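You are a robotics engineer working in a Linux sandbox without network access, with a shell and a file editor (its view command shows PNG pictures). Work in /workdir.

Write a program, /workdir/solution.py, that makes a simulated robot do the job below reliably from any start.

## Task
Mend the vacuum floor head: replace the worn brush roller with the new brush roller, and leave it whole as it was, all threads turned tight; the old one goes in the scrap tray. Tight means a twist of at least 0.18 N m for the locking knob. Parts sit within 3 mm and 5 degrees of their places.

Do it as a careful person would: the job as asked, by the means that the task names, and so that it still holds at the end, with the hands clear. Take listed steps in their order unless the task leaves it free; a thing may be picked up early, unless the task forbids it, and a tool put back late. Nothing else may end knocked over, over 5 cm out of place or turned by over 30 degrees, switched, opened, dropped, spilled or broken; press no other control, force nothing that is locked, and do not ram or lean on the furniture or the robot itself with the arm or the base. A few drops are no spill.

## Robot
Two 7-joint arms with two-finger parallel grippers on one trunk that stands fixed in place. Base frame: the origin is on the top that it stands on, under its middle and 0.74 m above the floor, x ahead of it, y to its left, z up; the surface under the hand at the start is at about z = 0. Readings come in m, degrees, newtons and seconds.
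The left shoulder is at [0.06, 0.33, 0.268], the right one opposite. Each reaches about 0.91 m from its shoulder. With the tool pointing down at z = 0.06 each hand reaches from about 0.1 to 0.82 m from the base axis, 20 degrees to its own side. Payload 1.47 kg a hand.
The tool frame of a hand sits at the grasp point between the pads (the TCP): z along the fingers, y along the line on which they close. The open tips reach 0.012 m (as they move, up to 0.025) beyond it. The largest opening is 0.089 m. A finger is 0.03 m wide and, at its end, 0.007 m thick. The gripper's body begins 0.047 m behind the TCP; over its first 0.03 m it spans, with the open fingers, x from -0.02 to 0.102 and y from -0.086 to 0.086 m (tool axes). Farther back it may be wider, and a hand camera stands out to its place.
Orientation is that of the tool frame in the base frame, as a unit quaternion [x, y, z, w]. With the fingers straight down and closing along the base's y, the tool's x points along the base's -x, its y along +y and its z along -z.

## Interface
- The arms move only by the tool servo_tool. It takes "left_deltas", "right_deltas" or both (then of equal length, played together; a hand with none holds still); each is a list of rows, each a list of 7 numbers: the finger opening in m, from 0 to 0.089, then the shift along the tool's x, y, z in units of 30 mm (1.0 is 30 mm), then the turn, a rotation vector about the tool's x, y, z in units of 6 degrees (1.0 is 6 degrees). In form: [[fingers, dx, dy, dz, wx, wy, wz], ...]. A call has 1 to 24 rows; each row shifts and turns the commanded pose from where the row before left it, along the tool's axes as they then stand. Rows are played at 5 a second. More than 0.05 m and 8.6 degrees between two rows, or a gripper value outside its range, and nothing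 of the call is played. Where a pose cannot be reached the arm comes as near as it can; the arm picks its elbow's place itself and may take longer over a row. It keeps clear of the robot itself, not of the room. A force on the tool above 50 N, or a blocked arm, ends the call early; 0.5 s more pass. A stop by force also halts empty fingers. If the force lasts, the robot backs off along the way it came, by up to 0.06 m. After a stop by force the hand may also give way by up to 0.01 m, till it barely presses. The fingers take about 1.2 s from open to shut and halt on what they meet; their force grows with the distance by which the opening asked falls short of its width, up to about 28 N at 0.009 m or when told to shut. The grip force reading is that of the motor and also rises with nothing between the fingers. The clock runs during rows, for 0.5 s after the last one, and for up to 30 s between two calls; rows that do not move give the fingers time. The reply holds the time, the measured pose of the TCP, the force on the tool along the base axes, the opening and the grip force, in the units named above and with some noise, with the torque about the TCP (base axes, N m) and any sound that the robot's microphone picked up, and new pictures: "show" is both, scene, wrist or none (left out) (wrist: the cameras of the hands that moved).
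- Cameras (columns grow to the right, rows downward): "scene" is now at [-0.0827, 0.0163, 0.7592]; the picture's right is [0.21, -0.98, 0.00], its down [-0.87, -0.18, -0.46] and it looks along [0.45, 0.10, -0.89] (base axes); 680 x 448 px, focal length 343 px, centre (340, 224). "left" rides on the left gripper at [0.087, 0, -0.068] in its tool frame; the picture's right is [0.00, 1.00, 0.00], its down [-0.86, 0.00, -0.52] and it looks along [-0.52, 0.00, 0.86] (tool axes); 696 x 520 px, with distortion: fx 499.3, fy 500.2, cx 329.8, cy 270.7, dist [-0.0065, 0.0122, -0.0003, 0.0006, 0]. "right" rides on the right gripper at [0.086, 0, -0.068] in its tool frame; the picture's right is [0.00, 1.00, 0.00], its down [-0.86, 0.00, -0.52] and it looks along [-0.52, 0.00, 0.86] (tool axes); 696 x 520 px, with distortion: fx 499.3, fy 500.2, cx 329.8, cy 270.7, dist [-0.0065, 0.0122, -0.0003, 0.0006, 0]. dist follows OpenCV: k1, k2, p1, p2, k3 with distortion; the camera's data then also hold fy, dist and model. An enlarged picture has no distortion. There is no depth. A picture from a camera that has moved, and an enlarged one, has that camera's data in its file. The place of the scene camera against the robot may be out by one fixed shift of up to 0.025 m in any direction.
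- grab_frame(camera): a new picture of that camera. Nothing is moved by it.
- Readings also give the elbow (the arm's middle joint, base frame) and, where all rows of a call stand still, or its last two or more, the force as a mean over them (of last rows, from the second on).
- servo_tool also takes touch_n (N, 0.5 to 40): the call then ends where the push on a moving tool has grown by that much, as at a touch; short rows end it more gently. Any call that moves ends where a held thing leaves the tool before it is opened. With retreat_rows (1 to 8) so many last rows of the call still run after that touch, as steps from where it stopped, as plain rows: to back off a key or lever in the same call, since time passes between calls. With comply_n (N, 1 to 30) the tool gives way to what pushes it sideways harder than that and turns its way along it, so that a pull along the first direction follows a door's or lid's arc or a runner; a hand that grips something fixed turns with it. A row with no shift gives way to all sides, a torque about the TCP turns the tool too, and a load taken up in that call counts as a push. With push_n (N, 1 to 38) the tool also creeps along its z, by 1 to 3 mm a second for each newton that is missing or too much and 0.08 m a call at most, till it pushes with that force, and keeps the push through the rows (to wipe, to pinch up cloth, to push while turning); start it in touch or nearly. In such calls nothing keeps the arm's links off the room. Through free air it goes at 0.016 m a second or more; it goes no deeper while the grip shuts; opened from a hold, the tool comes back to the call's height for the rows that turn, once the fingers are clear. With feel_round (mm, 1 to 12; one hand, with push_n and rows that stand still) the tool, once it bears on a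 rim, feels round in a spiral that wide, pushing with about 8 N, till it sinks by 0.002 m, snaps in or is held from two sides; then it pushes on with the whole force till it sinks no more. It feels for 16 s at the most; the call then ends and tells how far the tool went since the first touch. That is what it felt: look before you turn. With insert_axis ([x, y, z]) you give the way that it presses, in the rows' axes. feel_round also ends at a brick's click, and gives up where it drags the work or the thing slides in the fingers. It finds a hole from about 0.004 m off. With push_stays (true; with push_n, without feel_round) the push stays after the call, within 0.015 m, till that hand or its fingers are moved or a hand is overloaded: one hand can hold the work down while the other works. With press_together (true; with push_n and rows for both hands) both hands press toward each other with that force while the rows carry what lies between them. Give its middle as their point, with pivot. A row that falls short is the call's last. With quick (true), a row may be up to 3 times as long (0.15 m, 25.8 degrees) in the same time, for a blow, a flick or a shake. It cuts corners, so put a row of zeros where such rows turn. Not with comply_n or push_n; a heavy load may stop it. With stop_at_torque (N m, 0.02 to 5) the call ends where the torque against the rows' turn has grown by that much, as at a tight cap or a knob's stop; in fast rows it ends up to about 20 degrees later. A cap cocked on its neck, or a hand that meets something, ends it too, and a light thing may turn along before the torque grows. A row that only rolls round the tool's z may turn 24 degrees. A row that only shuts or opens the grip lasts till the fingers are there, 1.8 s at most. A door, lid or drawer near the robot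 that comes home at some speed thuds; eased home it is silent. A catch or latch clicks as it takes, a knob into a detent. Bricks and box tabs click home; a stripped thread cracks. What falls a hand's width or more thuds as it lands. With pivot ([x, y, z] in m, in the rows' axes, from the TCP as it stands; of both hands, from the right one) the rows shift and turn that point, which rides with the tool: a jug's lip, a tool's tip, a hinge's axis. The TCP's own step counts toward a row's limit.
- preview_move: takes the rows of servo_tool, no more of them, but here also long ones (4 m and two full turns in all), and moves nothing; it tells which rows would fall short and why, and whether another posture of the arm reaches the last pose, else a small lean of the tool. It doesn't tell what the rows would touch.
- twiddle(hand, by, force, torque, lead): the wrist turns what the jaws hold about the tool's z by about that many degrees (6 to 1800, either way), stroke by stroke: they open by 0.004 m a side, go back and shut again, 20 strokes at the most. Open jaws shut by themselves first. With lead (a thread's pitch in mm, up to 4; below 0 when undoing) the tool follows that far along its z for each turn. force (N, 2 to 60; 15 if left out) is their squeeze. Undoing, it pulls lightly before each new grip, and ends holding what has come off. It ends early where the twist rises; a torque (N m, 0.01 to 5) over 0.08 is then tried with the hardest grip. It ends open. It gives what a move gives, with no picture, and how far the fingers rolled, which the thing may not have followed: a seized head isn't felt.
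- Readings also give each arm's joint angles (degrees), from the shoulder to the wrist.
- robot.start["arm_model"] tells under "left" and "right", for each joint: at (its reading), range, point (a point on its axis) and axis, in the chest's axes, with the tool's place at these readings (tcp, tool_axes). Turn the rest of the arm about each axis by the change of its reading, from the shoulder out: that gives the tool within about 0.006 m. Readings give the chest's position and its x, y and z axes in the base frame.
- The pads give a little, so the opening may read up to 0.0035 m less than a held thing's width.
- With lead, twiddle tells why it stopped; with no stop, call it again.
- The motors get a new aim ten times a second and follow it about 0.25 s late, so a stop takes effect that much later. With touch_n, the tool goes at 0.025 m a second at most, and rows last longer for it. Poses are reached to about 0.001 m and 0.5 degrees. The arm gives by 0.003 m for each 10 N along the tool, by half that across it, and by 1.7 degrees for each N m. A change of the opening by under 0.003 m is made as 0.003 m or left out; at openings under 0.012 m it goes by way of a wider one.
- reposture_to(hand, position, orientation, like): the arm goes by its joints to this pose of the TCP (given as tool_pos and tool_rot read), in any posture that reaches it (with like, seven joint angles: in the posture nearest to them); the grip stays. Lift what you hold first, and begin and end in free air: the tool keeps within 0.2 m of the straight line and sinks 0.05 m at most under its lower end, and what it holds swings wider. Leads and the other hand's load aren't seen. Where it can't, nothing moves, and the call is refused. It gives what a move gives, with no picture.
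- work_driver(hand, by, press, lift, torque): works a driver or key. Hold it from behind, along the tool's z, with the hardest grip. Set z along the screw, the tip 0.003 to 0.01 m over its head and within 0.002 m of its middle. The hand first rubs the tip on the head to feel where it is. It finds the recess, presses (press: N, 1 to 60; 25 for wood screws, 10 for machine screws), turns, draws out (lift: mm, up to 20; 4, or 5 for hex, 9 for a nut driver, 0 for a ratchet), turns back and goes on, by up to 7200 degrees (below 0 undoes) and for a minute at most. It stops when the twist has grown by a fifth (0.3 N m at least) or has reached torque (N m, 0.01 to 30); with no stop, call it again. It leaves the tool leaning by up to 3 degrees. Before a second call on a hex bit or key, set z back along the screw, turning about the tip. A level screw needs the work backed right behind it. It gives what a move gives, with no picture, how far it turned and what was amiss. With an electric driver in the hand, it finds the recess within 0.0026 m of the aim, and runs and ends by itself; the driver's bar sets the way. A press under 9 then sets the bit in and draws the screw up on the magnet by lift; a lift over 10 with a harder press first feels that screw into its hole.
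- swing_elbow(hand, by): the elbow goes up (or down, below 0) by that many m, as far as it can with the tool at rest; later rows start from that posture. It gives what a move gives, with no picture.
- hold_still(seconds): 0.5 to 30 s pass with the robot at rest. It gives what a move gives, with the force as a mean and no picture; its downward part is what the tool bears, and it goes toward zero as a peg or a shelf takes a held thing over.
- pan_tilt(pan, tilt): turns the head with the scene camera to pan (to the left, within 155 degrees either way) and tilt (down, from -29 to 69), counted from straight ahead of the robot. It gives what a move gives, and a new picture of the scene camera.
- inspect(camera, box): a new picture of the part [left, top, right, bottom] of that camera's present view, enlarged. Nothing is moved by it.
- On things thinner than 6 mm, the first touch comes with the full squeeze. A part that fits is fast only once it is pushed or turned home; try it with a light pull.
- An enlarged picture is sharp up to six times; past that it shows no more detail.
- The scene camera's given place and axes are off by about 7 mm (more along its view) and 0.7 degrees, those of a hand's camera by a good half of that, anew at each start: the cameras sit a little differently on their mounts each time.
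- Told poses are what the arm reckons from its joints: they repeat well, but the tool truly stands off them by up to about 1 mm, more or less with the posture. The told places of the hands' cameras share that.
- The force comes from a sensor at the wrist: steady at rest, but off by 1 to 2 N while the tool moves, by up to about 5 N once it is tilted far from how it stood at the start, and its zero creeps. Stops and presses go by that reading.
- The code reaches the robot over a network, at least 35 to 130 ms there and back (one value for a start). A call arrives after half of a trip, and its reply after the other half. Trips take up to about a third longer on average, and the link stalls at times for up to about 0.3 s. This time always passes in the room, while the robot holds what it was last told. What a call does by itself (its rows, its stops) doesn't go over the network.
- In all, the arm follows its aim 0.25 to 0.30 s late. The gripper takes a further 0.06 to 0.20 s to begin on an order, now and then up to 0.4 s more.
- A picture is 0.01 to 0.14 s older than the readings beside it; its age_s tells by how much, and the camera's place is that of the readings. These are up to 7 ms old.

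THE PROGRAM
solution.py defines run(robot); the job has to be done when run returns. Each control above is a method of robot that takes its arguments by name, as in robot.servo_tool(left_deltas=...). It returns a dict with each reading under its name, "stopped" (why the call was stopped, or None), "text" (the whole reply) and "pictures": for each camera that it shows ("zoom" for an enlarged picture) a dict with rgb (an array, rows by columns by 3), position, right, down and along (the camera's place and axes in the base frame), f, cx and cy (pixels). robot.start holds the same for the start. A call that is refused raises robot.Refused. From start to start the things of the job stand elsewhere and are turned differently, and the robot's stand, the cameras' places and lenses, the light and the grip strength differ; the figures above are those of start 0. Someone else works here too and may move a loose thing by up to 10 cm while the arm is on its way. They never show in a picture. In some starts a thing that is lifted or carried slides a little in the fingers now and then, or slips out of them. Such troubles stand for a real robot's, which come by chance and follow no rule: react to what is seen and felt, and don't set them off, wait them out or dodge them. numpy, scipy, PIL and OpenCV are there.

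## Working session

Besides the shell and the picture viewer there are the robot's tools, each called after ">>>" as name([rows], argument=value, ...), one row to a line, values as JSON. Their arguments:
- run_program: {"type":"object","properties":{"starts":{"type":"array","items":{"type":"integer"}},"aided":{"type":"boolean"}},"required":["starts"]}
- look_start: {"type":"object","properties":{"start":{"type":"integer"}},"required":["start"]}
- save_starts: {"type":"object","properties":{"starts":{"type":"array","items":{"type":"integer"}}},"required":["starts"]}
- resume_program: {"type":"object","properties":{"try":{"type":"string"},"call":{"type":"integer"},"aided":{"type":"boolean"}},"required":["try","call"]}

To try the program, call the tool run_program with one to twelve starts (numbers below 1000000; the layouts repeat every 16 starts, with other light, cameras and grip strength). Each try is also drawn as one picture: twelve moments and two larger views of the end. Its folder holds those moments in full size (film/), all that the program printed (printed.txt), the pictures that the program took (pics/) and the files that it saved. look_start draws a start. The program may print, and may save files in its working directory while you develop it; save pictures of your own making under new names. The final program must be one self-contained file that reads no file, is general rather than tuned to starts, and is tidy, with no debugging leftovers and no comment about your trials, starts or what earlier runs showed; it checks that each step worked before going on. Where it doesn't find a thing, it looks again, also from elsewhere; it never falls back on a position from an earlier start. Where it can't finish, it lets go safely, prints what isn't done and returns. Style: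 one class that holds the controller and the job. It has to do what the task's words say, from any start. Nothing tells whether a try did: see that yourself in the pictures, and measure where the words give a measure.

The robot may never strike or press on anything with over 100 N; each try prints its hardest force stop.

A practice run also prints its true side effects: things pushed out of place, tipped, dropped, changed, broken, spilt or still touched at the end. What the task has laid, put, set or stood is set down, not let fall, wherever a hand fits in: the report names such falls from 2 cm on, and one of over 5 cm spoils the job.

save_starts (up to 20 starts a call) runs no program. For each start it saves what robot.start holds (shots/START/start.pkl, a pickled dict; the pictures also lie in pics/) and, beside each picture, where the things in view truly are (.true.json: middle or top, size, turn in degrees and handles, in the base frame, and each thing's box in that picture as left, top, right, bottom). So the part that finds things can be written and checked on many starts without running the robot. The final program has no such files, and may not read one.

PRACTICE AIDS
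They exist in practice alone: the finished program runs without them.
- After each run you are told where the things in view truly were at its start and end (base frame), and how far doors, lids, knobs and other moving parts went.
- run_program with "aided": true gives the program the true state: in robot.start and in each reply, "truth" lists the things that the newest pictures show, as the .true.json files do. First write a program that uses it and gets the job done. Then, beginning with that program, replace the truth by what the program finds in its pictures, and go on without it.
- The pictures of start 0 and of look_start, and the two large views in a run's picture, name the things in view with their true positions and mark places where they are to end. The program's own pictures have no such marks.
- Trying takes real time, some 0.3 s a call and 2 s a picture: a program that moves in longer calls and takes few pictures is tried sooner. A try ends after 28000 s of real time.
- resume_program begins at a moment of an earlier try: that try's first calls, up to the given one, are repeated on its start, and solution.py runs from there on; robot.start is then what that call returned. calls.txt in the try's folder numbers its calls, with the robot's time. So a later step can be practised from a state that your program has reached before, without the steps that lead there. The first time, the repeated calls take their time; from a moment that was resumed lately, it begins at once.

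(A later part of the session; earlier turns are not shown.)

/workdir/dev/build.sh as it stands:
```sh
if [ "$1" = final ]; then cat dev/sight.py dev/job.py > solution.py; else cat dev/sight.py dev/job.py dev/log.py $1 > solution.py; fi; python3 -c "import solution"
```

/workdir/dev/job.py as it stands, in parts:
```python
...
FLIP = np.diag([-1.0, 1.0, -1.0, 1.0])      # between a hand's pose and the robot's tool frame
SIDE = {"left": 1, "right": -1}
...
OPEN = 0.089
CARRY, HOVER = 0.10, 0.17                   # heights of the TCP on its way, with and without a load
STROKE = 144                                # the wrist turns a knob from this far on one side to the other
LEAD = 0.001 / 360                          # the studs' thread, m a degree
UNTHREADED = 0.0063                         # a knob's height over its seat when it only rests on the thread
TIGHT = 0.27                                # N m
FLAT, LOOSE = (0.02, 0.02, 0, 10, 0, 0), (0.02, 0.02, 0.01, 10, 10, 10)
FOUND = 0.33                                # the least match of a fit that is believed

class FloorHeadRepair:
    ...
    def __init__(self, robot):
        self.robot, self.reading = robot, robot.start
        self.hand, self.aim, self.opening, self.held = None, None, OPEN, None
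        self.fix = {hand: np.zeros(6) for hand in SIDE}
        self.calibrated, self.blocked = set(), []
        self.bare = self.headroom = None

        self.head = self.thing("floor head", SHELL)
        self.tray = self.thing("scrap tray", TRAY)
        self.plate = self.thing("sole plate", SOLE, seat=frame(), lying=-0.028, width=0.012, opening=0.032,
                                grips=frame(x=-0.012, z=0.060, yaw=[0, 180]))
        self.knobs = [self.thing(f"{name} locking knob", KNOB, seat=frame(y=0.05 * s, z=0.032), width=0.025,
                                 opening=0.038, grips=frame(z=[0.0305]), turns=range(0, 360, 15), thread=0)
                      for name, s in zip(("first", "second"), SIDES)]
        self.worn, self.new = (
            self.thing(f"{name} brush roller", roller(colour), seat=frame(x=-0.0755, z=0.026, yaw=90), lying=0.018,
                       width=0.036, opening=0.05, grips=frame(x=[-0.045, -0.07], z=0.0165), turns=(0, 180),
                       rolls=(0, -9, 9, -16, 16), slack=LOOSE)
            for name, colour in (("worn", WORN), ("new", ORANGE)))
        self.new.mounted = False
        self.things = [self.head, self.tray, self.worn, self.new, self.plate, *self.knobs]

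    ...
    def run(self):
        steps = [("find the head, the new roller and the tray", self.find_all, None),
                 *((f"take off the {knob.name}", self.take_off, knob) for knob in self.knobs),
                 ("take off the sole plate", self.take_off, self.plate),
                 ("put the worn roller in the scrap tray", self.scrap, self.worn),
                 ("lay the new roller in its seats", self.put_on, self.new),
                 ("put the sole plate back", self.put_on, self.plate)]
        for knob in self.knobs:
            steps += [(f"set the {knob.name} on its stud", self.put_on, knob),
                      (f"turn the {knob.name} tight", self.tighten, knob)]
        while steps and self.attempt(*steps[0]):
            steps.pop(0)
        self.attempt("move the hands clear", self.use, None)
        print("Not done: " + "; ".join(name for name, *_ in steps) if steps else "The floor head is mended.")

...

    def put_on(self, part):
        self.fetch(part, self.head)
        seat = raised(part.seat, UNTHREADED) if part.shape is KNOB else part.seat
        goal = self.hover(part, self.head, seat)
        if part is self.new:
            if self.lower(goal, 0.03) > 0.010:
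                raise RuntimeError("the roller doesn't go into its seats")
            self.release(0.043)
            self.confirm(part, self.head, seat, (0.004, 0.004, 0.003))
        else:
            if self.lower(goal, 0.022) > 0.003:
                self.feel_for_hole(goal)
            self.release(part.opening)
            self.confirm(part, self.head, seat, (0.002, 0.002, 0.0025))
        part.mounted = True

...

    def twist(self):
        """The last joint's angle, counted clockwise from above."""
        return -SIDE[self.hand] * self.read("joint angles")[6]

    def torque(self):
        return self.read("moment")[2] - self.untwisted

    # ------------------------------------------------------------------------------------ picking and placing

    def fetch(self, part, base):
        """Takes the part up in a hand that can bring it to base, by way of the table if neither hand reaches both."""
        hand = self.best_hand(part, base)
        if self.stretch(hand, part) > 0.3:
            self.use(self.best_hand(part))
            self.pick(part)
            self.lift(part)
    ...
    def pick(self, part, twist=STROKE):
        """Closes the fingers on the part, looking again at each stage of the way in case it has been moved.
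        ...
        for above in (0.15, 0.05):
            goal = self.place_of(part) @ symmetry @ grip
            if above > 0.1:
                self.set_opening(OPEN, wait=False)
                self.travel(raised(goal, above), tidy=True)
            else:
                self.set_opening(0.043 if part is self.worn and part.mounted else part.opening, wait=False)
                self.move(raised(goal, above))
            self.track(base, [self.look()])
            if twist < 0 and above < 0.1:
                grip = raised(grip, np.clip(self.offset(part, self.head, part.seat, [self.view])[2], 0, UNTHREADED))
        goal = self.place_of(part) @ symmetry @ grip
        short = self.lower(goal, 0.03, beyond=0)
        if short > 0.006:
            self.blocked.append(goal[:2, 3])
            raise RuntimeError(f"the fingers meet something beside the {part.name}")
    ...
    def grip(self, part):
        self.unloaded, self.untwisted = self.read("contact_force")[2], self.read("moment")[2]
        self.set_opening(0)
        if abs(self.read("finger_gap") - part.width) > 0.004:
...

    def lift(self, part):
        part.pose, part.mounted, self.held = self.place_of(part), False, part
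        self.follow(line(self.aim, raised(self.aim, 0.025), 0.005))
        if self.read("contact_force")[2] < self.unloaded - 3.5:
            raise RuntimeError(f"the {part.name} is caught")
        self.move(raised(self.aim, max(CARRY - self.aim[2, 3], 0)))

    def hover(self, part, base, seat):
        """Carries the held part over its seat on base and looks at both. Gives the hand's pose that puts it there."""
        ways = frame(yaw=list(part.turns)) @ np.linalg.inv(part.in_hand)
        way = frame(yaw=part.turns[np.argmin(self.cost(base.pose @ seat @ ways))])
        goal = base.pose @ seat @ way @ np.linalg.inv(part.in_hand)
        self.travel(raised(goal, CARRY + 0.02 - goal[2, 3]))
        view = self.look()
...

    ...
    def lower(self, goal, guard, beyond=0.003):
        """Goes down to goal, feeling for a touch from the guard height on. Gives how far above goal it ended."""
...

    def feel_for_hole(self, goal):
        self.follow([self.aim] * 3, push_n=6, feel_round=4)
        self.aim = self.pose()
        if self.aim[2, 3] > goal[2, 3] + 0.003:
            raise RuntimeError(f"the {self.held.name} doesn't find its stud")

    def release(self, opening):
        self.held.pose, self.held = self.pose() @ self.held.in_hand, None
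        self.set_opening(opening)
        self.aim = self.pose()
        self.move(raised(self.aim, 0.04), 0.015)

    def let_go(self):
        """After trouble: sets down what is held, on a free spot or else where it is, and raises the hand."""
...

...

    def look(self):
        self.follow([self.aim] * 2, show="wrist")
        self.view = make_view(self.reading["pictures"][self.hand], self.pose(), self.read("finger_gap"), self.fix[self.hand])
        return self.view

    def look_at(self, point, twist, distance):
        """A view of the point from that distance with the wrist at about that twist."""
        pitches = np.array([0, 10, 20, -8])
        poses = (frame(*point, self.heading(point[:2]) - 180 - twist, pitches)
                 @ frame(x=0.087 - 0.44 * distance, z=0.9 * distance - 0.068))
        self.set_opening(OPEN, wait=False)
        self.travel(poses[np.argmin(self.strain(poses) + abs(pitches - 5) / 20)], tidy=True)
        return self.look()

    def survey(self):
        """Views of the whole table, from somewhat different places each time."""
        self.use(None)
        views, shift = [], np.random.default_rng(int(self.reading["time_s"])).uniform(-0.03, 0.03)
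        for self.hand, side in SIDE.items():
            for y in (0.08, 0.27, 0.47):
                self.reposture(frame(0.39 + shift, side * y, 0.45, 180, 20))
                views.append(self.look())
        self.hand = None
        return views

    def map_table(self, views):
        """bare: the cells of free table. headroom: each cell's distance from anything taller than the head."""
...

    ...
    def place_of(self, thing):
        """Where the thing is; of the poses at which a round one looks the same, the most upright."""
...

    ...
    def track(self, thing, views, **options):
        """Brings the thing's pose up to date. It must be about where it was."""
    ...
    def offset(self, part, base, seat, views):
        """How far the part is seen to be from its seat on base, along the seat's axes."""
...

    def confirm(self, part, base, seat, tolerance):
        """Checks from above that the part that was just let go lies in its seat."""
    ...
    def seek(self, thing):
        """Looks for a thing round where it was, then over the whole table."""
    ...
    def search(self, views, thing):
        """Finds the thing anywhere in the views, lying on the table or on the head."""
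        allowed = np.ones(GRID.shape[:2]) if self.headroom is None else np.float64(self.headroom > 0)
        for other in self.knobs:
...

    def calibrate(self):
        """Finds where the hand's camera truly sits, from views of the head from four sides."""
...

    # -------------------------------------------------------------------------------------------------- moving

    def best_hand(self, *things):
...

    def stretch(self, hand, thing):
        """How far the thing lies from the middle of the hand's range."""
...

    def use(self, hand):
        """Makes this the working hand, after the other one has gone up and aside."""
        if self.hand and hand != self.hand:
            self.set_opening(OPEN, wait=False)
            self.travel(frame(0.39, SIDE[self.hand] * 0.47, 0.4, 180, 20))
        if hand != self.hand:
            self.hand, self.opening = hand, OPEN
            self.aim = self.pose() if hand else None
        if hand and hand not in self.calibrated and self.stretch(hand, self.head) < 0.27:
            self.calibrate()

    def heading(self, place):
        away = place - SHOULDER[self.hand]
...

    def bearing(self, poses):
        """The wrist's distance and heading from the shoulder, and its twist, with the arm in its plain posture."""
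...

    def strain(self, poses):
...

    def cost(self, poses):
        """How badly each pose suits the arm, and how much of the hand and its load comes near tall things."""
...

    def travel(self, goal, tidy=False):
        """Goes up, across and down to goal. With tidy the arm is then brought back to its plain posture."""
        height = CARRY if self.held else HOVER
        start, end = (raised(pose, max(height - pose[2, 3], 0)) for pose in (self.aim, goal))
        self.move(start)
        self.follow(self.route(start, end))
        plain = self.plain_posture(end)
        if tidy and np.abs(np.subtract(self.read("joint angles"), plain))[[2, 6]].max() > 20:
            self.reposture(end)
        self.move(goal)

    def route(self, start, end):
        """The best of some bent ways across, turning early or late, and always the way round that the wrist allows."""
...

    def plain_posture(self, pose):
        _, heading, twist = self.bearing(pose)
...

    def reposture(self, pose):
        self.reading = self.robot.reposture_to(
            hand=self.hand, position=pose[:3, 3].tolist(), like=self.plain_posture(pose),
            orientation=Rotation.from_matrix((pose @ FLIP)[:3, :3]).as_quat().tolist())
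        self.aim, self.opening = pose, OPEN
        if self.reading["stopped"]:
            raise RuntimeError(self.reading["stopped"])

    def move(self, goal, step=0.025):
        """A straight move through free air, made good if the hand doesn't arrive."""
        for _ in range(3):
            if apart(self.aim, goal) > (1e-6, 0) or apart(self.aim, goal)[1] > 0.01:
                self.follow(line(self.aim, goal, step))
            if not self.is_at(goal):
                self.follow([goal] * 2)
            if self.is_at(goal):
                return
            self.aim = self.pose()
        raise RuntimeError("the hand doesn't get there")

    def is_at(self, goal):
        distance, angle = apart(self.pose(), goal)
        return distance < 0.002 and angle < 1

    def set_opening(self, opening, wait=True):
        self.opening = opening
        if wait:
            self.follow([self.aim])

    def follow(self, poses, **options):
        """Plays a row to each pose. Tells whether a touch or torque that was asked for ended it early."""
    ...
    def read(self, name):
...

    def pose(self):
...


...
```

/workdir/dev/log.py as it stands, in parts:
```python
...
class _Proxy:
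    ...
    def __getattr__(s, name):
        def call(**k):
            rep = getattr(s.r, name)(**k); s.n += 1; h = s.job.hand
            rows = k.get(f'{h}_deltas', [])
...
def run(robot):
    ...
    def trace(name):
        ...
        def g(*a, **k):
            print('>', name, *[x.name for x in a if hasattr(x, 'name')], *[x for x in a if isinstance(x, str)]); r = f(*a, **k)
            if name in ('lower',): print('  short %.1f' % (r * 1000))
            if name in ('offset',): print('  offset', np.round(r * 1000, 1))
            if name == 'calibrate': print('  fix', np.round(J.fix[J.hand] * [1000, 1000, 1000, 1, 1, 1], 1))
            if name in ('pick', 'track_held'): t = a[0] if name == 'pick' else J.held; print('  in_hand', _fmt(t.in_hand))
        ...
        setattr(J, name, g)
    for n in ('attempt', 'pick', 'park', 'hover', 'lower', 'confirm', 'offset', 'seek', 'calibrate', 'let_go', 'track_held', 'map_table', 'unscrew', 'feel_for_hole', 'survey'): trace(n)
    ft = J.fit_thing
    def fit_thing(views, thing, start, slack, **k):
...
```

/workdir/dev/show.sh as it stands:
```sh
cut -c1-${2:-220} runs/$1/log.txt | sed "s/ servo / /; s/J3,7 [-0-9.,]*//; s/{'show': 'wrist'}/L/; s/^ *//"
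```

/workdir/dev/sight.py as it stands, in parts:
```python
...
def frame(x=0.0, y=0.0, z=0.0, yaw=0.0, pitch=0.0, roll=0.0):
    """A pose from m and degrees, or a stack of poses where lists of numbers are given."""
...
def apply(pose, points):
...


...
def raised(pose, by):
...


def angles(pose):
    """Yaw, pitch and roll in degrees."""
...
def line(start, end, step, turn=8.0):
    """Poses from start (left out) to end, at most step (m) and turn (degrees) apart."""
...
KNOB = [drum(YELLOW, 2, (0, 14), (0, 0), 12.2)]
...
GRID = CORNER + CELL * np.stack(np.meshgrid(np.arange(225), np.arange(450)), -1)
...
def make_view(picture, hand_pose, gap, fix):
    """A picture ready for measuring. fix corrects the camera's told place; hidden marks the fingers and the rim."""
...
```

```bash
cd /workdir
python3 - <<'EOF'
s=open('dev/job.py').read()
def between(a,b,new):
    global s
    i=s.index(a); j=s.index(b,i); s=s[:i]+new+s[j:]
def rep(a,b):
    global s
    assert s.count(a)==1,(a,s.count(a)); s=s.replace(a,b)
rep('''TIGHT = 0.27                                # N m
''','''TIGHT = 0.27                                # N m
GIVE = 0.0004                               # the arm's give along the tool, m a newton
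''')
rep('''        self.hand, self.aim, self.opening, self.held = None, None, OPEN, None
        self.fix = {hand: np.zeros(6) for hand in SIDE}
        self.calibrated, self.blocked = set(), []
        self.bare = self.headroom = None
''','''        self.hand, self.aim, self.opening, self.held = None, None, OPEN, None
        self.unloaded = self.untwisted = 0.0
        self.fix = {hand: np.zeros(6) for hand in SIDE}
        self.bare, self.headroom = np.ones((2, *GRID.shape[:2]))
        self.blocked = []
''')
rep("turns=range(0, 360, 15), thread=0)","turns=range(0, 360, 15))")
rep('''self.find_all, None),
''','''self.find_all, None),
                 *((f"calibrate the {hand} camera", self.calibrate, hand) for hand in SIDE),
''')
rep('''self.put_on, knob),
''','''self.start_thread, knob),
''')
rep('''("lay the new roller in its seats", self.put_on, self.new),
                 ("put the sole plate back", self.put_on, self.plate)]''','''("lay the new roller in its seats", self.seat_roller, self.new),
                 ("put the sole plate back", self.seat_plate, self.plate)]''')
between('    def put_on(','    # ------------------------------------------------------------------------------------ picking','''    def seat_roller(self, part):
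        self.fetch(part, self.head)
        if self.lower(self.hover(part, self.head, part.seat), 0.03) > 0.010:
            raise RuntimeError("the roller doesn't go into its seats")
        self.release(0.043)
        self.confirm(part, self.head, part.seat, (0.004, 0.004, 0.003))
        part.mounted = True

    def seat_plate(self, part):
        self.fetch(part, self.head)
        goal = self.hover(part, self.head, part.seat)
        if self.lower(goal, 0.025) > 0.003 and self.feel_for_hole(goal) > 0.004:
            raise RuntimeError("the plate doesn't find its studs")
        self.release(part.opening)
        self.confirm(part, self.head, part.seat, (0.002, 0.002, 0.0025))
        part.mounted = True

    # ------------------------------------------------------------------------------------------------- threads

    def unscrew(self, knob):
        """Turns the gripped knob until a light pull finds it free."""
        stud, turned, tight = self.aim[:3, 3].copy(), 0, True
        for _ in range(14):
            if tight:
                for force in (12, 13, 14):
                    self.bear(-20, force)
                self.ease()
            start = self.twist()
            tight = tight and self.turn(-24, 6) or self.turn(-STROKE - self.twist(), 24)
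            turned += start - self.twist()
            if not tight and not self.is_threaded():
                return
            self.regrip(knob, stud + (0, 0, min(turned * LEAD, UNTHREADED)), STROKE)
        raise RuntimeError("it doesn't come off its stud")

    def start_thread(self, knob):
        """Sets the knob on its stud and keeps hold of it until it has taken the thread."""
        self.fetch(knob, self.head)
        goal = self.hover(knob, self.head, raised(knob.seat, UNTHREADED))
        if self.lower(goal, 0.022) > 0.002 and self.feel_for_hole(goal) > 0.004:
            raise RuntimeError("it doesn't find its stud")
        self.bear(0, 4)
        self.turn(STROKE - self.twist(), 12)
        if not self.is_threaded():
            raise RuntimeError("it doesn't take the thread")
        knob.mounted = True
        self.release(knob.opening)

    def tighten(self, knob):
        """Runs the knob down on the plate and twists it tight."""
        self.use(self.best_hand(self.head))
        self.pick(knob, -STROKE)
        stud = self.aim[:3, 3].copy()
        for _ in range(14):
            if self.turn(STROKE - self.twist(), 12):
                if self.twist() > STROKE - 60:
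                    self.regrip(knob, stud, 0)
                if self.twist_tight():
                    break
            self.regrip(knob, stud, -STROKE)
        else:
            raise RuntimeError("it doesn't get tight")
        self.release(knob.opening)
        self.confirm(knob, self.head, knob.seat, (0.002, 0.002, 0.002))

    def twist_tight(self):
        """Turns on in small steps and tells whether two of them took the full torque."""
        torques = [0.0, 0.0]
        while sorted(torques)[-2] < TIGHT and len(torques) < 24:
            self.bear(3, 10 + len(torques) / 2)
            torques.append(self.read("moment")[2] - self.untwisted)
        self.ease()
        return sorted(torques)[-2] >= TIGHT

    def along_thread(self, start, angle, step):
        """Poses that turn the hand with the knob, clockwise from above if angle is positive."""
        turns = np.linspace(0, angle, int(abs(angle) / step * 0.999) + 2)[1:]
        return list(start @ frame(z=-turns * LEAD, yaw=-turns))

    def turn(self, angle, step):
        """Turns a knob that runs freely. Tells whether it has come up against something."""
        return self.follow(self.along_thread(self.aim, angle, step), stop_at_torque=0.1)

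    def bear(self, angle, force):
        """Turns slowly while pressing on the knob with that force, which keeps the head from turning along."""
        pressed = raised(self.aim, GIVE * np.clip(self.read("contact_force")[2] - self.unloaded - force, -14, 2))
        self.follow([pressed] + self.along_thread(pressed, angle, 4))

    def ease(self):
        self.follow([raised(self.aim, self.pose()[2, 3] - self.aim[2, 3])] * 2)

    def is_threaded(self):
        """Pulls lightly on the knob."""
        start = raised(self.aim, self.pose()[2, 3] - self.aim[2, 3])
        for rise in (0.0015, 0.004):
            self.follow([raised(start, rise)] * 4)
            if self.read("mean force")[2] < self.unloaded - 1.5:
                self.follow([start])
                return True
        return False

    def regrip(self, knob, place, twist):
        """Lets go of the knob, turns the wrist back to that twist and grips again with the TCP at that place."""
        self.set_opening(0.036)
        start, back = frame(*place, angles(self.aim)[0]), twist - self.twist()
        self.follow([start, *start @ frame(yaw=-np.linspace(0, back, int(abs(back) / 23.9) + 2)[1:])])
        self.grip(knob)

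    def twist(self):
        """The last joint's angle, counted clockwise from above."""
        return -SIDE[self.hand] * self.read("joint angles")[6]

''')
rep('''            if twist < 0 and above < 0.1:
                grip = raised(grip, np.clip(self.offset(part, self.head, part.seat, [self.view])[2], 0, UNTHREADED))
''','')
rep('''        self.track(base, [self.look()])
        part.in_hand = relative''','''        self.track(base, [self.look()])
        self.unloaded, self.untwisted = self.read("mean force")[2], self.read("moment")[2]
        part.in_hand = relative''')
rep('''        self.unloaded, self.untwisted = self.read("contact_force")[2], self.read("moment")[2]
        self.set_opening(0)''','''        self.set_opening(0)''')
between('    def lift(','    def hover(','''    def lift(self, part):
        """Takes the gripped part up, or leaves it where it is if it drags anything along."""
        start, mounted = self.aim, part.mounted
        part.pose, part.mounted, self.held = self.place_of(part), False, part
        caught = self.follow(line(start, raised(start, 0.025), 0.005), touch_n=4.5)
        if caught or self.read("contact_force")[2] < self.unloaded - 3.5:
            part.mounted, self.held = mounted, None
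            self.follow(line(self.aim, start, 0.005), touch_n=8)
            raise RuntimeError(f"the {part.name} is caught")
        self.move(raised(self.aim, max(CARRY - self.aim[2, 3], 0)))

''')
rep('''        ways = frame(yaw=list(part.turns)) @ np.linalg.inv(part.in_hand)
        way = frame(yaw=part.turns[np.argmin(self.cost(base.pose @ seat @ ways))])
        goal = base.pose @ seat @ way @ np.linalg.inv(part.in_hand)
''','''        goals = base.pose @ seat @ frame(yaw=list(part.turns)) @ np.linalg.inv(part.in_hand)
        best = np.argmin(self.cost(goals) + (part.shape is KNOB) * self.bearing(goals)[2] / 5)
        goal, way = goals[best], frame(yaw=part.turns[best])
''')
between('    def feel_for_hole(','    def let_go(','''    def feel_for_hole(self, goal):
        """Lets the held part feel its way over the stud. Gives how far above goal it ended."""
        self.follow([self.aim] * 3, push_n=6, feel_round=4)
        return self.aim[2, 3] - goal[2, 3]

    def release(self, opening):
        if self.held:
            self.held.pose, self.held = self.pose() @ self.held.in_hand, None
        self.set_opening(opening)
        self.move(raised(self.aim, 0.04), 0.015)

''')
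between('    def look(self)','    def map_table(','''    def look(self):
        self.follow([self.aim] * 2, show="wrist")
        return make_view(self.reading["pictures"][self.hand], self.pose(), self.read("finger_gap"), self.fix[self.hand])

    def look_at(self, point, twist, distance, aside=0.0):
        """A view of the point from that distance with the wrist at about that twist."""
        pitches = np.array([0, 10, 20, -8])
        poses = (frame(*point, self.heading(point[:2]) - 180 - twist, pitches)
                 @ frame(0.087 - 0.44 * distance, aside, 0.9 * distance - 0.068))
        self.set_opening(OPEN, wait=False)
        self.travel(poses[np.argmin(self.strain(poses) + abs(pitches - 5) / 20)])
        return self.look()

    def survey(self):
        """Views of the whole table, from somewhat different places each time."""
        views, shift = [], np.random.default_rng(int(self.reading["time_s"])).uniform(-0.03, 0.03)
        for hand, y in (("right", 0.47), ("left", 0.08), ("left", 0.27), ("left", 0.47), ("right", 0.27), ("right", 0.08)):
            self.use(hand)
            self.move(raised(self.aim, max(0.33 - self.aim[2, 3], 0)))
            self.travel(frame(0.39 + shift, SIDE[hand] * y, 0.45, 180, 20), tidy=True)
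            views.append(self.look())
        return views

''')
rep("allowed = np.ones(GRID.shape[:2]) if self.headroom is None else np.float64(self.headroom > 0)","allowed = np.float64(self.headroom > 0)")
between('    def calibrate(','    # -------------------------------------------------------------------------------------------------- moving','''    def calibrate(self, hand):
        """Finds where the hand's camera truly sits, from views of the head from four sides."""
        if self.stretch(hand, self.head) > 0.27:
            return
        self.use(hand)
        if self.head.lost:
            self.seek(self.head)
        point = apply(self.head.pose, np.array([[-0.035, 0, 0.03]]))[0]
        views = [self.look_at(point, *place)
                 for place in ((-130, 0.28, 0.07), (-45, 0.21, -0.05), (45, 0.28, -0.07), (130, 0.21, 0.05))]
        self.head.pose, match = self.fit_thing(views, self.head, self.head.pose, FLAT, reaches=(24, 14, 7, 4, 4), calibrate=True)
        if match < 0.62:
            self.head.lost, self.fix[hand][:] = True, 0
            raise RuntimeError("the views of the head don't agree")

''')
between('    def use(','    def heading(','''    def use(self, hand):
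        """Makes this the working hand, after the other one has gone up and aside."""
        if hand == self.hand:
            return
        if self.hand:
            self.set_opening(OPEN, wait=False)
            self.travel(frame(0.39, SIDE[self.hand] * 0.47, 0.42, 180, 20), tidy=True)
        self.hand, self.opening = hand, OPEN
        self.aim = self.pose() if hand else None

''')
between('    def travel(','    def route(','''    def travel(self, goal, tidy=False):
        """Goes up, across and down to goal. With tidy the arm is brought back to its plain posture on the way."""
        height = CARRY if self.held else HOVER
        start, end = (raised(pose, max(height - pose[2, 3], 0)) for pose in (self.aim, goal))
        self.move(start)
        self.follow(self.route(start, end))
        if tidy or not self.held and not self.is_at(end):
            self.reposture(end)
        self.move(goal)

''')
between('    def plain_posture(','    def is_at(','''    def reposture(self, pose):
        _, heading, twist = self.bearing(pose)
        plain = [-SIDE[self.hand] * float(heading), 0, 0, 120, 0, 60, -SIDE[self.hand] * float(twist)]
        turn = Rotation.from_matrix((pose @ FLIP)[:3, :3]).as_quat().tolist()
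        try:
            self.reading = self.robot.reposture_to(hand=self.hand, position=pose[:3, 3].tolist(), orientation=turn, like=plain)
        except self.robot.Refused:
            return
        self.aim = self.pose() if self.reading["stopped"] else pose
        if self.reading["stopped"]:
            raise RuntimeError(self.reading["stopped"])

    def move(self, goal, step=0.025):
        """A straight move through free air, made good if the hand doesn't arrive."""
        for _ in range(3):
            if not np.allclose(self.aim, goal, atol=1e-6):
                self.follow(line(self.aim, goal, step))
            if not self.is_at(goal):
                self.follow([goal] * 2)
            if self.is_at(goal):
                return
            if np.linalg.norm(self.read("contact_force")) > 5:
                raise RuntimeError("the hand is held up on its way")
            self.aim = self.pose()
        raise RuntimeError("the hand doesn't get there")

''')
open('dev/job.py','w').write(s)
s=open('dev/log.py').read()
rep("'feel_for_hole', 'survey')","'feel_for_hole', 'survey', 'lift', 'twist_tight', 'is_threaded', 'release')")
rep("if name in ('lower',)","if name in ('is_threaded', 'twist_tight'): print('  ->', r)\n            if name in ('lower', 'feel_for_hole')")
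rep("            rep = getattr(s.r, name)(**k); s.n","            try: rep = getattr(s.r, name)(**k)\n            except s.Refused as e: print('REFUSED', name, str(e)[:150]); raise\n            s.n")
rep("J.fix[J.hand] * [","J.fix[a[0]] * [")
open('dev/log.py','w').write(s)
EOF
sh dev/build.sh
```

```text
(no output)
```

>>> run_program(starts=[0,14], aided=true)

```text
start 0: the program ran to its end; ended at 642 s after 416 calls; force stops 0; side effects: none; picture: runs/020_start0/film.png
truly, at the start (base frame, m): vacuum floor head middle [0.306, 0.059, 0.024], turned -137.0 degrees; new brush roller middle [0.344, 0.428, 0.018], turned -146.0 degrees; sole plate middle [0.284, 0.083, 0.037], turned -137.0 degrees; locking knob middle [0.352, 0.084, 0.039], turned -137.0 degrees; locking knob middle [0.278, 0.016, 0.039], turned -137.0 degrees; worn brush roller middle [0.264, 0.105, 0.026], turned -137.0 degrees; scrap tray top [0.4, -0.26, 0.004], turned -90.0 degrees; brush rest middle [0.412, 0.333, 0.013], turned -84.0 degrees; scrap tray middle [0.4, -0.26, 0.015], turned -90.0 degrees; motor filters box middle [0.43, 0.64, 0.07], turned -78.0 degrees; leaflet middle [0.655, 0.117, 0.133], turned -90.0 degrees; wheel wax tin lid middle [0.41, -0.42, 0.027], turned -90.0 degrees; wheel wax tin middle [0.41, -0.42, 0.013], turned -90.0 degrees
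truly, at the end (base frame, m): vacuum floor head middle [0.307, 0.057, 0.024], turned -134.0 degrees; new brush roller middle [0.344, 0.428, 0.018], turned -146.0 degrees; sole plate middle [0.212, 0.199, 0.009], turned 46.0 degrees; locking knob middle [0.458, 0.042, 0.007], turned 59.0 degrees; locking knob middle [0.297, -0.098, 0.007], turned -91.0 degrees; worn brush roller middle [0.262, 0.101, 0.026], turned -134.0 degrees; scrap tray top [0.4, -0.26, 0.004], turned -90.0 degrees; brush rest middle [0.412, 0.333, 0.013], turned -84.0 degrees; motor filters box middle [0.43, 0.64, 0.07], turned -78.0 degrees
While letting go: the hand doesn't get there
While trying to move the hands clear: the hand doesn't get there
While letting go: the hand doesn't get there
While trying to move the hands clear: the hand doesn't get there
While letting go: the hand doesn't get there
Not done: take off the sole plate; put the worn roller in the scrap tray; lay the new roller in its seats; put the sole plate back; set the first locking knob on its stud; turn the first locking knob tight; set the second locking knob on its stud; turn the second locking knob tight

start 14: the program ran to its end; ended at 548 s after 298 calls; force stops 0; side effects: none; picture: runs/020_start14/film.png
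truly, at the start (base frame, m): vacuum floor head middle [0.257, 0.061, 0.024], turned -115.0 degrees; new brush roller middle [0.137, 0.444, 0.018], turned -9.0 degrees; sole plate middle [0.227, 0.075, 0.037], turned -115.0 degrees; locking knob middle [0.289, 0.101, 0.039], turned -115.0 degrees; locking knob middle [0.248, 0.01, 0.039], turned -115.0 degrees; worn brush roller middle [0.2, 0.087, 0.026], turned -115.0 degrees; scrap tray top [0.3, -0.26, 0.004], turned -90.0 degrees; leaflet middle [0.519, 0.176, 0.133], turned -90.0 degrees; brush rest middle [0.29, 0.335, 0.013], turned -90.0 degrees; scrap tray middle [0.3, -0.26, 0.015], turned -90.0 degrees; motor filters box middle [0.33, 0.64, 0.07], turned -78.0 degrees
truly, at the end (base frame, m): vacuum floor head middle [0.254, 0.063, 0.024], turned -110.0 degrees; sole plate middle [0.462, -0.141, 0.009], turned 150.0 degrees; locking knob middle [0.337, 0.22, 0.007], turned 135.0 degrees; locking knob middle [0.317, -0.078, 0.007], turned -32.0 degrees; worn brush roller middle [0.195, 0.084, 0.026], turned -110.0 degrees; scrap tray top [0.3, -0.26, 0.004], turned -90.0 degrees; motor filters box middle [0.33, 0.64, 0.07], turned -78.0 degrees; wheel wax tin lid middle [0.31, -0.42, 0.027], turned -90.0 degrees; wheel wax tin middle [0.31, -0.42, 0.013], turned -90.0 degrees; brush rest middle [0.29, 0.335, 0.013], turned -90.0 degrees
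t the worn roller in the scrap tray: the worn brush roller has been moved
While trying to put the worn roller in the scrap tray: the worn brush roller has been moved
While trying to put the worn roller in the scrap tray: the worn brush roller has been moved
While trying to put the worn roller in the scrap tray: the worn brush roller has been moved
While trying to put the worn roller in the scrap tray: the worn brush roller has been moved
Not done: put the worn roller in the scrap tray; lay the new roller in its seats; put the sole plate back; set the first locking knob on its stud; turn the first locking knob tight; set the second locking knob on its stud; turn the second locking knob tight
```

```bash
cd /workdir && cat > dev/sum.py <<'EOF'
"""python3 dev/sum.py RUN            outline
   python3 dev/sum.py RUN a b        all lines of calls a..b"""
import sys,re
L=open(f'/workdir/runs/{sys.argv[1]}/log.txt').read().split('\n'); n=0; t=0; out=[]
def short(l):
    for a,b in (('locking knob','K'),('brush roller','R'),('sole plate','plate'),('floor head','head'),('first ','1'),('second ','2'),('scrap tray','tray'),(' servo',''),("{'show': 'wrist'}",'L'),("'",''),('-0.0','0'),('.0 ',' '),('.0)',')'),(', ',' '),('While trying to','!!')): l=l.replace(a,b)
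    l=re.sub(r'stopped in row (\d+) \(\w+ hand\):',r'STOP\1',l)
    return re.sub(' +',' ',l.strip())
if len(sys.argv)>2:
    a,b=int(sys.argv[2]),int(sys.argv[3])
    for l in L:
        m=re.match(r'\s+#(\d+) t(\S+)',l)
        if m: n=int(m[1])
        if a<=n<=b: print(short(re.sub(r' t[\d.]+ ',' ',l))[:170])
else:
    line=''
    for l in L:
        m=re.match(r'\s+#(\d+) t(\S+) (\w)',l)
        if m: n=int(m[1]); t=m[2]; h=m[3]; continue
        s=short(l)
        if s.startswith('> attempt'): print(line); line=f'#{n} t{t} '+s[10:].split(' ',1)[-1][:28]+':'
        elif s.startswith('fit'):
            m=re.match(r'fit (.*) v(\d) m(\S+) .*?(err \[(.*)\])?$',s)
            if m[2]=='6' and float(m[3])<.33: continue
            line+=f" {m[1].replace(' ','')[:2]}{m[3][1:]}"
            if m[5] and float(m[3])>=.33:
                e=[float(x) for x in m[5].split()]
                if max(map(abs,e))>2: line+='['+' '.join('%.0f'%x for x in e)+']'
        elif s.startswith('>'):
            w=s.split()[1]
            if w in ('pick','park','hover','confirm','seek','unscrew','feel_for_hole','survey','twist_tight'): line+=f' {w[:5]}@{n}'
        elif s.startswith(('short','offset','fix')): line+=' '+s.replace('short ','s').replace('offset ','o')
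        elif s.startswith('->'): line+=' '+s[3]
        elif s.startswith(('in_hand','TEXT')): pass
        elif s: line+=f' \n   #{n} '+s[:150]+'\n     '
    print(line, f'END #{n} t{t}')
EOF
python3 dev/sum.py 020_start0 | head -24; python3 dev/sum.py 020_start14 | head -16
```

```text
#0 t0 the head the new roller and : surve@0 he.61 ne.92 ne.92 tr.73
#26 t44.8 the left camera left: he.89 fix [ 0.1 -0.6 -1.1 0.1 0.2 0. ]
#40 t74.0 the right camera right: he.78 fix [ 1.6 -2.7 -2.7 0.4 -0.2 -0.4]
#56 t106.5 take off the 1K: pick@56 he.74 he.66 s-0.2 he.44 he.44 unscr@66 T T T T T T T F park@120 1K.99[3 -1 -4] s-3.9
#126 t246.5 take off the 2K: pick@126 he.76 he.62 s0.0 he.50 he.50 unscr@137 T T T T T T T T F park@197 2K.89[3 -1 -4] s-3.9
#203 t407.4 take off the plate: pick@203 he.98 he.84 s0.4 he.50 he.50 park@215 
   #221 !! take off the plate: the hand doesnt get there
      park@221 
   #228 While letting go: the hand doesnt get there
      park@228 
   #234 While letting go: the hand doesnt get there
      s64.1 
   #247 While letting go: the hand doesnt get there
      pick@247 seek@247 
   #253 !! take off the plate: the hand doesnt get there
      
   #260 While letting go: the hand doesnt get there
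      pick@260 seek@260 
   #266 !! take off the plate: the hand doesnt get there
      
   #273 While letting go: the hand doesnt get there
      pick@273 seek@273 
   #279 !! take off the plate: the hand doesnt get there

#0 t0 the head the new roller and : surve@0 he.46[-7 -5 0] ne.43[8 -6 7] ne.50[-21 -1 7] ne.41[8 -6 7] tr.68
#25 t41.1 the left camera left: he.77 fix [-4.8 -7.2 8.6 -0.1 0.2 -0.2]
#39 t74.5 the right camera right: he.84 fix [ 0.7 -6.3 0.9 0.1 0.3 -0.1]
#55 t109.3 take off the 1K: pick@55 he.87 he.59 he.59 s0.0 he.59 he.59 unscr@65 T T T T T T T F park@118 1K.99[4 -1 -4] s-3.7
#124 t243.8 take off the 2K: pick@124 he.85 he.71 s-0.1 he.54 he.54 unscr@135 T T T T T T T T F park@194 2K.99[2 1 -4] s-3.2
#200 t398.4 take off the plate: pick@200 he.99 he.88 s0.1 he.87 park@212 pl.86 s-0.1
#218 t429.7 R put the worn roller in the: pick@218 he.89 he.45 he.45 s1.9 he.25 he.48[3 -4 -0] 
   #228 !! put the worn roller in the tray: the worn R has been moved
      pick@230 he.73 he.45 he.45 s2.0 he.24 he.51[2 -4 -0] 
   #239 !! put the worn roller in the tray: the worn R has been moved
      pick@241 he.66 he.46 he.44 s2.0 he.26 he.49[2 -4 -0] 
   #250 !! put the worn roller in the tray: the worn R has been moved
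      pick@252 he.72 he.45 he.44 s1.8 he.25 he.53[3 -4 -0] 
   #261 !! put the worn roller in the tray: the worn R has been moved
      pick@263 he.66 he.44 he.44 s1.7 he.25 he.47[2 -4 -0] 
```

```bash
cd /workdir && python3 dev/sum.py 020_start0 63 76;  python3 dev/sum.py 020_start0 116 126; python3 dev/sum.py 020_start0 210 221; python3 dev/sum.py 020_start0 241 247
```

```text
#63 r n1 (279.2 15 92.1|93.6 0.2 0.1) e0.6/0.3 F[0.1 -0.1 0.2] Mz0 g0.0375 J3,7 11.5,144.4
#64 r n10 {touch_n: 3} (279.2 15.1 62.3|93.6 0.2 0.1) e0.4/0.3 F[0.1 0.1 0.5] Mz01 g0.0375 J3,7 11.3,145.6
short -0.2
#65 r n2 L (279.2 15.2 62.5|93.6 0.2 0.1) e0.3/0.3 F[0.1 0.1 0.3] Mz02 g0.0375 J3,7 11.3,145.6
fit head v1 m0.44 (315.7 49.5 0.0|-47.4 0 0) moved 0.5 err [ 1.1 -0.2 -0. ]
fit head v1 m0.44 (315.7 49.5 0.0|-47.4 0 0) moved 0.5 err [ 1.1 -0.2 -0. ]
#66 r n1 (279 15.2 62.4|93.6 0.2 0.1) e0.4/0.3 F[-1.0 -0.5 1.6] Mz0.06 g0.026 J3,7 11.3,145.6
in_hand (0.6 0 -30.5|0 -0.2 -0.1)
> unscrew 1K
#67 r n6 (279.2 16.7 61.7|113.3 -0.1 -0.2) e3.6/0.5 F[-2.0 0.8 5.0] Mz-0.15 g0.0248 J3,7 13.0,126.3
#68 r n6 (278.9 16.8 61.3|133.6 -0.2 -0.2) e6.5/0.3 F[-4.6 -1.7 13.2] Mz08 g0.0248 J3,7 14.8,106
#69 r n6 (278.9 16.7 61.3|153.7 0 0) e6.8/0 F[-5.1 -4.8 16.1] Mz05 g0.0248 J3,7 16.6,86.6
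#70 r n2 (279.2 16 61.2|153.7 0 0) e0.5/0 F[-1.0 2.1 0.7] Mz0.03 g0.0248 J3,7 16.6,86.4
#71 r n4 {stop_at_torque: 0.1} (278.9 14.9 61.2|177.8 0 0.1) e0.7/0.2 F[-0.6 0.3 0.5] Mz03 g0.0248 J3,7 18.4,62.5
#72 r n9 {stop_at_torque: 0.1} (278.8 15.4 61.8|24.2 0 0.1) e0.5/0.1 F[-0.2 1.1 0.5] Mz01 g0.0248 J3,7 36.6,-140.8
> is_threaded
#73 r n4 (279.5 15.2 63.3|24.1 0.1 -0.1) e0.4/0.2 F[-0.3 -0.3 -0.5] Mz0.03 g0.0248 J3,7 36.6,-140.9
#74 r n4 (279.2 15.3 66.1|24 0 0) e0.4/0.2 F[0.1 -0.2 -5.5] Mz03 g0.0248 J3,7 36.8,-141.3
#75 r n1 (279.4 15.6 62.1|24.1 -0.2 0.3) e0.3/0.4 F[-0.2 0.8 -5.2] Mz0 g0.0248 J3,7 36.6,-141
-> True
#76 r n1 (279.3 15.5 60.7|24 -0.1 0.1) e1.1/0.2 F[-0.1 -0.1 0.0] Mz02 g0.036 J3,7 36.5,-140.5
#116 r n4 (279.5 15.6 76.2|23.9 0.1 0) e2.7/0.2 F[-0.2 0.1 -0.1] Mz01 g0.0255 J3,7 38.6,-142.6
#117 r n4 (279.6 15.5 79.1|23.9 0.1 0) e3.1/0.2 F[0.0 0.0 0.0] Mz02 g0.0255 J3,7 38.7,-143.1
-> False
> lift 1K
#118 r n5 {touch_n: 4.5} (279.3 15.2 104.6|23.9 0.1 0) e3.6/0.2 F[-0.4 0.0 0.0] Mz0 g0.0255 J3,7 39.2,-146.7
#119 r n2 (279.3 15.2 104.3|23.9 0.1 0) e3.3/0.2 F[-0.1 -0.1 0.0] Mz01 g0.0255 J3,7 39.2,-146.6
#120 r n1 (279.2 15.7 100.6|23.9 0.1 0) e0.5/0.2 F[0.0 0.2 0.2] Mz01 g0.0255 J3,7 39.2,-146
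> park 1K
#121 r n10 (299.4 -99.6 99.6|-30 0.2 0.3) e0.5/0.2 F[0.1 0.1 0.2] Mz01 g0.0255 J3,7 30.2,-116
#122 r n2 L (299.4 -99.3 99.6|-30 0.2 0.3) e0.6/0.2 F[0.1 0.1 0.0] Mz01 g0.0255 J3,7 30.3,-115.9
> track_held
fit 1K v1 m0.99 (300.7 -99.7 63.0|-30 0 0.2) moved 6.2 err [ 2.7 -0.7 -4. ]
in_hand (1.5 0.1 -36.6|0 -0.2 -0.1)
> lower
#123 r n1 (298.8 -98.9 76.1|-30 0.2 0.3) e0.8/0.2 F[0.1 0.0 0.1] Mz01 g0.0255 J3,7 31.4,-114.3
#124 r n16 {touch_n: 3} (299.1 -98.8 32.7|-30 0.2 0.3) e4.1/0.2 F[0.3 -0.1 0.3] Mz01 g0.0255 J3,7 32.6,-107.8 STOP16 the force on the tool changed by as much as was asked
short -3.9
> release
#125 r n1 (299 -98.8 32.6|-30 0.2 0.3) e0.7/0.2 F[0.0 -0.1 0.2] Mz02 g0.0375 J3,7 32.6,-107.8
#126 r n3 (298.3 -99.1 72.5|-30 0.2 0.3) e0.7/0.2 F[0.1 0.1 0.2] Mz0 g0.0375 J3,7 31.4,-113.9
> attempt 2K take off the 2K
> pick 2K
#210 r n1 (307.7 57.4 89.3|-43.8 -0.3 0) e1.0/0.3 F[-0.1 -0.3 0.2] Mz0 g0.032 J3,7 43.2,-67.8
#211 r n10 {touch_n: 3} (308.5 57.5 60.4|-43.9 -0.3 0.1) e0.4/0.4 F[-0.1 0.1 0.4] Mz0 g0.032 J3,7 40.4,-64.3
short 0.4
#212 r n2 L (308.6 57.3 60.3|-43.9 -0.3 0.1) e0.4/0.4 F[0.2 0.2 0.1] Mz01 g0.032 J3,7 40.4,-64.3
fit head v1 m0.50 (317 49 0.0|-43.6 0 0) moved 0.1 err [ 0.9 0.7 -0. ]
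fit head v1 m0.50 (317 49 0.0|-43.6 0 0) moved 0.1 err [ 0.9 0.7 -0. ]
#213 r n1 (308.6 57.3 60.3|-43.9 -0.3 0.1) e0.4/0.4 F[0.1 0.1 0.2] Mz01 g0.012 J3,7 40.4,-64.3
in_hand (11.5 0 -60.4|0 0.3 -0.1)
> lift plate
#214 r n5 {touch_n: 4.5} (308.3 57.7 85.2|-43.9 -0.3 0.1) e0.4/0.4 F[-0.2 0.0 -0.4] Mz02 g0.012 J3,7 42.8,-67.3
#215 r n1 (308.7 57.4 100.2|-43.8 -0.3 0) e0.4/0.3 F[-0.2 -0.2 0.1] Mz0 g0.012 J3,7 44.0,-69.4
> park plate
#216 r n24 (187.2 224.4 99.9|142.7 -0.3 0.1) e20.2/7.7 F[-0.4 0.6 -0.9] Mz0 g0.012 J3,7 14.1,119.5
TEXT [right hand out of reach approached as far as the arm can: row 24 (row 24: the arm would meet the other arm; short by 0.02 m and 8 degrees)]
#217 r n2 (187 224.4 99.6|142.7 -0.3 0.1) e20.0/7.7 F[-0.1 0.2 -0.6] Mz0 g0.012 J3,7 14.1,119.5
#218 r n1 (187 224.3 99.7|142.7 -0.3 0.1) e20.0/7.7 F[-0.1 0.5 -0.6] Mz0 g0.012 J3,7 14.1,119.5
TEXT [right hand out of reach approached as far as the arm can: row 1 (row 1: the arm would meet the other arm; short by 0.02 m and 8 degrees)]
#219 r n2 (187 224.3 99.7|142.7 -0.3 0.1) e20.0/7.7 F[0.0 0.3 -0.7] Mz0 g0.012 J3,7 14.1,119.5
#220 r n1 (187 224.3 99.7|142.7 -0.3 0.1) e20.0/7.7 F[-0.1 0.2 -0.6] Mz0 g0.012 J3,7 14.1,119.5
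TEXT [right hand out of reach approached as far as the arm can: row 1 (row 1: the arm would meet the other arm; short by 0.02 m and 8 degrees)]
#221 r n2 (187 224.3 99.6|142.7 -0.3 0.1) e20.0/7.7 F[-0.2 0.3 -0.9] Mz0 g0.012 J3,7 14.1,119.5
!! take off the plate: the hand doesnt get there
> let_go
> park plate
#241 r n1 (186.1 222.9 65.2|134.8 -0.2 0.4) e0.9/0.2 F[-0.4 0.0 0.3] Mz0 g0.042 J3,7 0.0,121.8
#242 r n6 (186.7 223.5 105.4|134.8 -0.2 0.4) e64.6/0 F[-0.3 0.0 0.0] Mz01 g0.0425 J3,7 0.0,121.9
TEXT [right hand out of reach approached as far as the arm can: row 3 (row 3: the arm would meet the other arm; short by 0.013 m and 0 degrees)]
#243 r n2 (186.6 223.5 105.0|134.8 -0.2 0.4) e65.0/0 F[-0.3 0.0 0.0] Mz01 g0.0425 J3,7 0.0,121.9
#244 r n4 (186.5 223.7 106.0|134.8 -0.2 0.4) e64.0/0 F[-0.2 -0.1 0.0] Mz02 g0.0425 J3,7 0.0,121.9
TEXT [right hand out of reach approached as far as the arm can: row 1 (row 1: the arm would meet the other arm; short by 0.015 m and 0 degrees)]
#245 r n2 (186.5 223.6 105.8|134.8 -0.2 0.4) e64.2/0 F[-0.2 -0.1 0.2] Mz02 g0.0425 J3,7 0.0,121.9
#246 r n4 (186.5 223.6 105.9|134.8 -0.2 0.4) e64.1/0 F[-0.3 -0.1 0.1] Mz01 g0.0425 J3,7 0.0,121.9
TEXT [right hand out of reach approached as far as the arm can: row 1 (row 1: the arm would meet the other arm; short by 0.016 m and 0 degrees)]
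#247 r n2 (186.5 223.6 105.9|134.8 -0.2 0.4) e64.1/0 F[-0.5 -0.1 0.0] Mz02 g0.0425 J3,7 0.0,121.9
While letting go: the hand doesnt get there
> pick plate
> seek plate
```

```bash
cd /workdir && python3 dev/ov.py 020_start14 /tmp/a.png 222 224 228 209 122 216;  python3 dev/sum.py 020_start14 220 228; grep -n "'show'" runs/020_start14/log.txt | awk '{print $2}' | tr '\n' ' '
```

```text
#220 r n12 (215.6 126.5 191.4|-111.6 -0.3 -0.1) e1.2/0.4 F[0.4 0.1 0.0] Mz0.01 g0.0888 J3,7 22.0,4.3
#221 r repos n0 (216.1 126.3 192.7|-111.6 -0.1 -0.1) e0.0/0 F[0.5 0.8 -0.1] Mz0.01 g0.0888 J3,7 11.7,3.4
#222 r n2 L (216.1 126.2 192.5|-111.6 -0.1 -0.1) e0.1/0.3 F[0.4 0.7 -0.1] Mz0.01 g0.0888 J3,7 11.7,3.4
fit head v1 m0.89 (270.5 56.6 0.0|-21.4 0 0) moved 0.6 err [ 0.8 0.2 -0. ]
#223 r n4 (216.6 125.9 92.1|-111.6 0 0.3) e0.4/0.3 F[0.2 0.4 -0.4] Mz0.01 g0.0424 J3,7 11.8,5.9
#224 r n2 L (216.9 125.8 92.5|-111.6 0.1 0.2) e0.3/0.3 F[0.2 0.9 0.0] Mz0.01 g0.0424 J3,7 11.8,5.9
fit head v1 m0.45 (268.2 55.1 0.0|-21 0 0) moved 2.7 err [-1.6 -1.4 -0. ]
fit head v1 m0.45 (268.2 55.1 0.0|-21 0 0) moved 2.7 err [-1.5 -1.3 -0. ]
> lower
#225 r n1 (213.7 124.6 72.5|-111 0 0.3) e0.4/0.3 F[0.0 0.4 0.2] Mz0.01 g0.0424 J3,7 11.8,6.3
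#226 r n10 {touch_n: 3} (214.1 124.4 44.4|-111.1 0 0.3) e1.9/0.3 F[0.2 0.4 0.5] Mz0.01 g0.0424 J3,7 11.3,7.3 STOP10 the force on the tool changed by as much as was asked;
short 1.9
#227 r n1 (214 124.4 45.5|-111.1 0.1 0.2) e0.2/0.3 F[0.1 0.6 0.5] Mz0.01 g0.0424 J3,7 11.3,7.3
#228 r n2 L (214 124.4 45.4|-111.1 0 0.3) e0.2/0.3 F[0.1 0.8 0.2] Mz0.01 g0.0424 J3,7 11.3,7.3
fit head v1 m0.25 (271.3 53.8 0.0|-20.3 0 0) moved 3.3 err [ 1.4 -2.8 -0. ]
fit head v1 m0.48 (272.6 51.9 0.0|-21.2 0 0) moved 5.4 err [ 2.8 -4.5 -0. ]
!! put the worn roller in the tray: the worn R has been moved
> let_go
#5 #11 #14 #17 #22 #25 #29 #32 #36 #39 #46 #49 #52 #55 #59 #61 #64 #120 #129 #131 #134 #196 #204 #206 #209 #214 #222 #224 #228 #233 #235 #239 #244 #246 #250 #255 #257 #261 #266 #268 #272 #277 #279 #283 #288 #290 #294 Traceback (most recent call last):
  File "/workdir/dev/ov.py", line 24, in <module>
    n,_,name=a.partition(':'); n=int(n); i=[k for k,q in enumerate(pics) if q['n']==n][0]; q=pics[i]
                                           ~~~~~~~~~~~~~~~~~~~~~~~~~~~~~~~~~~~~~~~~~~~^^^
IndexError: list index out of range
```

```bash
cd /workdir && python3 dev/ov.py 020_start14 /tmp/a.png 222 224 228 209 120 214;  python3 dev/sum.py 020_start0 76 90 | cut -c1-110
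```

```text
#76 r n1 (279.3 15.5 60.7|24 -0.1 0.1) e1.1/0.2 F[-0.1 -0.1 0.0] Mz02 g0.036 J3,7 36.5,-140.5
#77 r n13 (279.8 15 63.3|99.4 -0.2 0) e0.7/0.3 F[0.2 -0.1 0.0] Mz02 g0.036 J3,7 15.2,139.9
#78 r n1 (279.3 15 63.2|99.7 -0.2 0) e0.5/0.2 F[-0.9 0.9 -0.2] Mz03 g0.0253 J3,7 15.3,139.8
#79 r n12 {stop_at_torque: 0.1} (279.3 15.4 63.9|23.4 0.1 0) e0.1/0.1 F[0.2 0.4 -1.1] Mz04 g0.0253 J3,7 37.9,-
> is_threaded
#80 r n4 (279.2 15 65.3|23.4 0.1 -0.1) e0.5/0.2 F[0.0 -0.5 -5.6] Mz02 g0.0253 J3,7 38.0,-140.2
#81 r n1 (279 15.2 63.9|23.4 0.1 0.1) e0.4/0.2 F[0.3 0.0 -4.5] Mz04 g0.0253 J3,7 38.0,-140.4
-> True
#82 r n1 (278.9 15 62.7|23.4 0.2 0.2) e1.4/0.3 F[-0.2 0.1 0.0] Mz01 g0.0365 J3,7 37.9,-140.2
#83 r n13 (279.4 15.6 64.5|99 -0.2 0) e0.6/0.3 F[0.5 0.1 0.3] Mz0 g0.0365 J3,7 16.5,140.8
#84 r n1 (279.3 15.8 64.6|99.1 -0.2 0) e0.8/0.2 F[0.2 0.0 0.1] Mz02 g0.0255 J3,7 16.6,140.7
#85 r n12 {stop_at_torque: 0.1} (279.5 15.9 65.3|24 0 -0.2) e0.8/0.2 F[0.2 1.9 -0.1] Mz04 g0.0255 J3,7 39.1,-1
> is_threaded
#86 r n4 (279.3 15.1 65.5|23.8 0.1 -0.3) e1.4/0.4 F[-0.1 -0.7 -5.4] Mz03 g0.0255 J3,7 39.0,-140
#87 r n1 (279.1 14.7 65.2|23.8 -0.1 -0.2) e0.8/0.3 F[0.1 0.0 -4.5] Mz02 g0.0255 J3,7 39.0,-140
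-> True
#88 r n1 (279.2 14.8 65.2|23.8 0 -0.4) e0.7/0.4 F[0.1 0.1 0.2] Mz01 g0.0355 J3,7 39.0,-139.9
#89 r n13 (278.7 15.5 65.5|100 -0.2 -0.1) e1.0/0.3 F[-0.1 0.1 0.3] Mz01 g0.0355 J3,7 17.8,139.8
#90 r n1 (278.7 15.4 65.5|100.1 -0.2 -0.1) e1.0/0.3 F[-0.4 0.2 0.3] Mz03 g0.0255 J3,7 17.8,139.7
```

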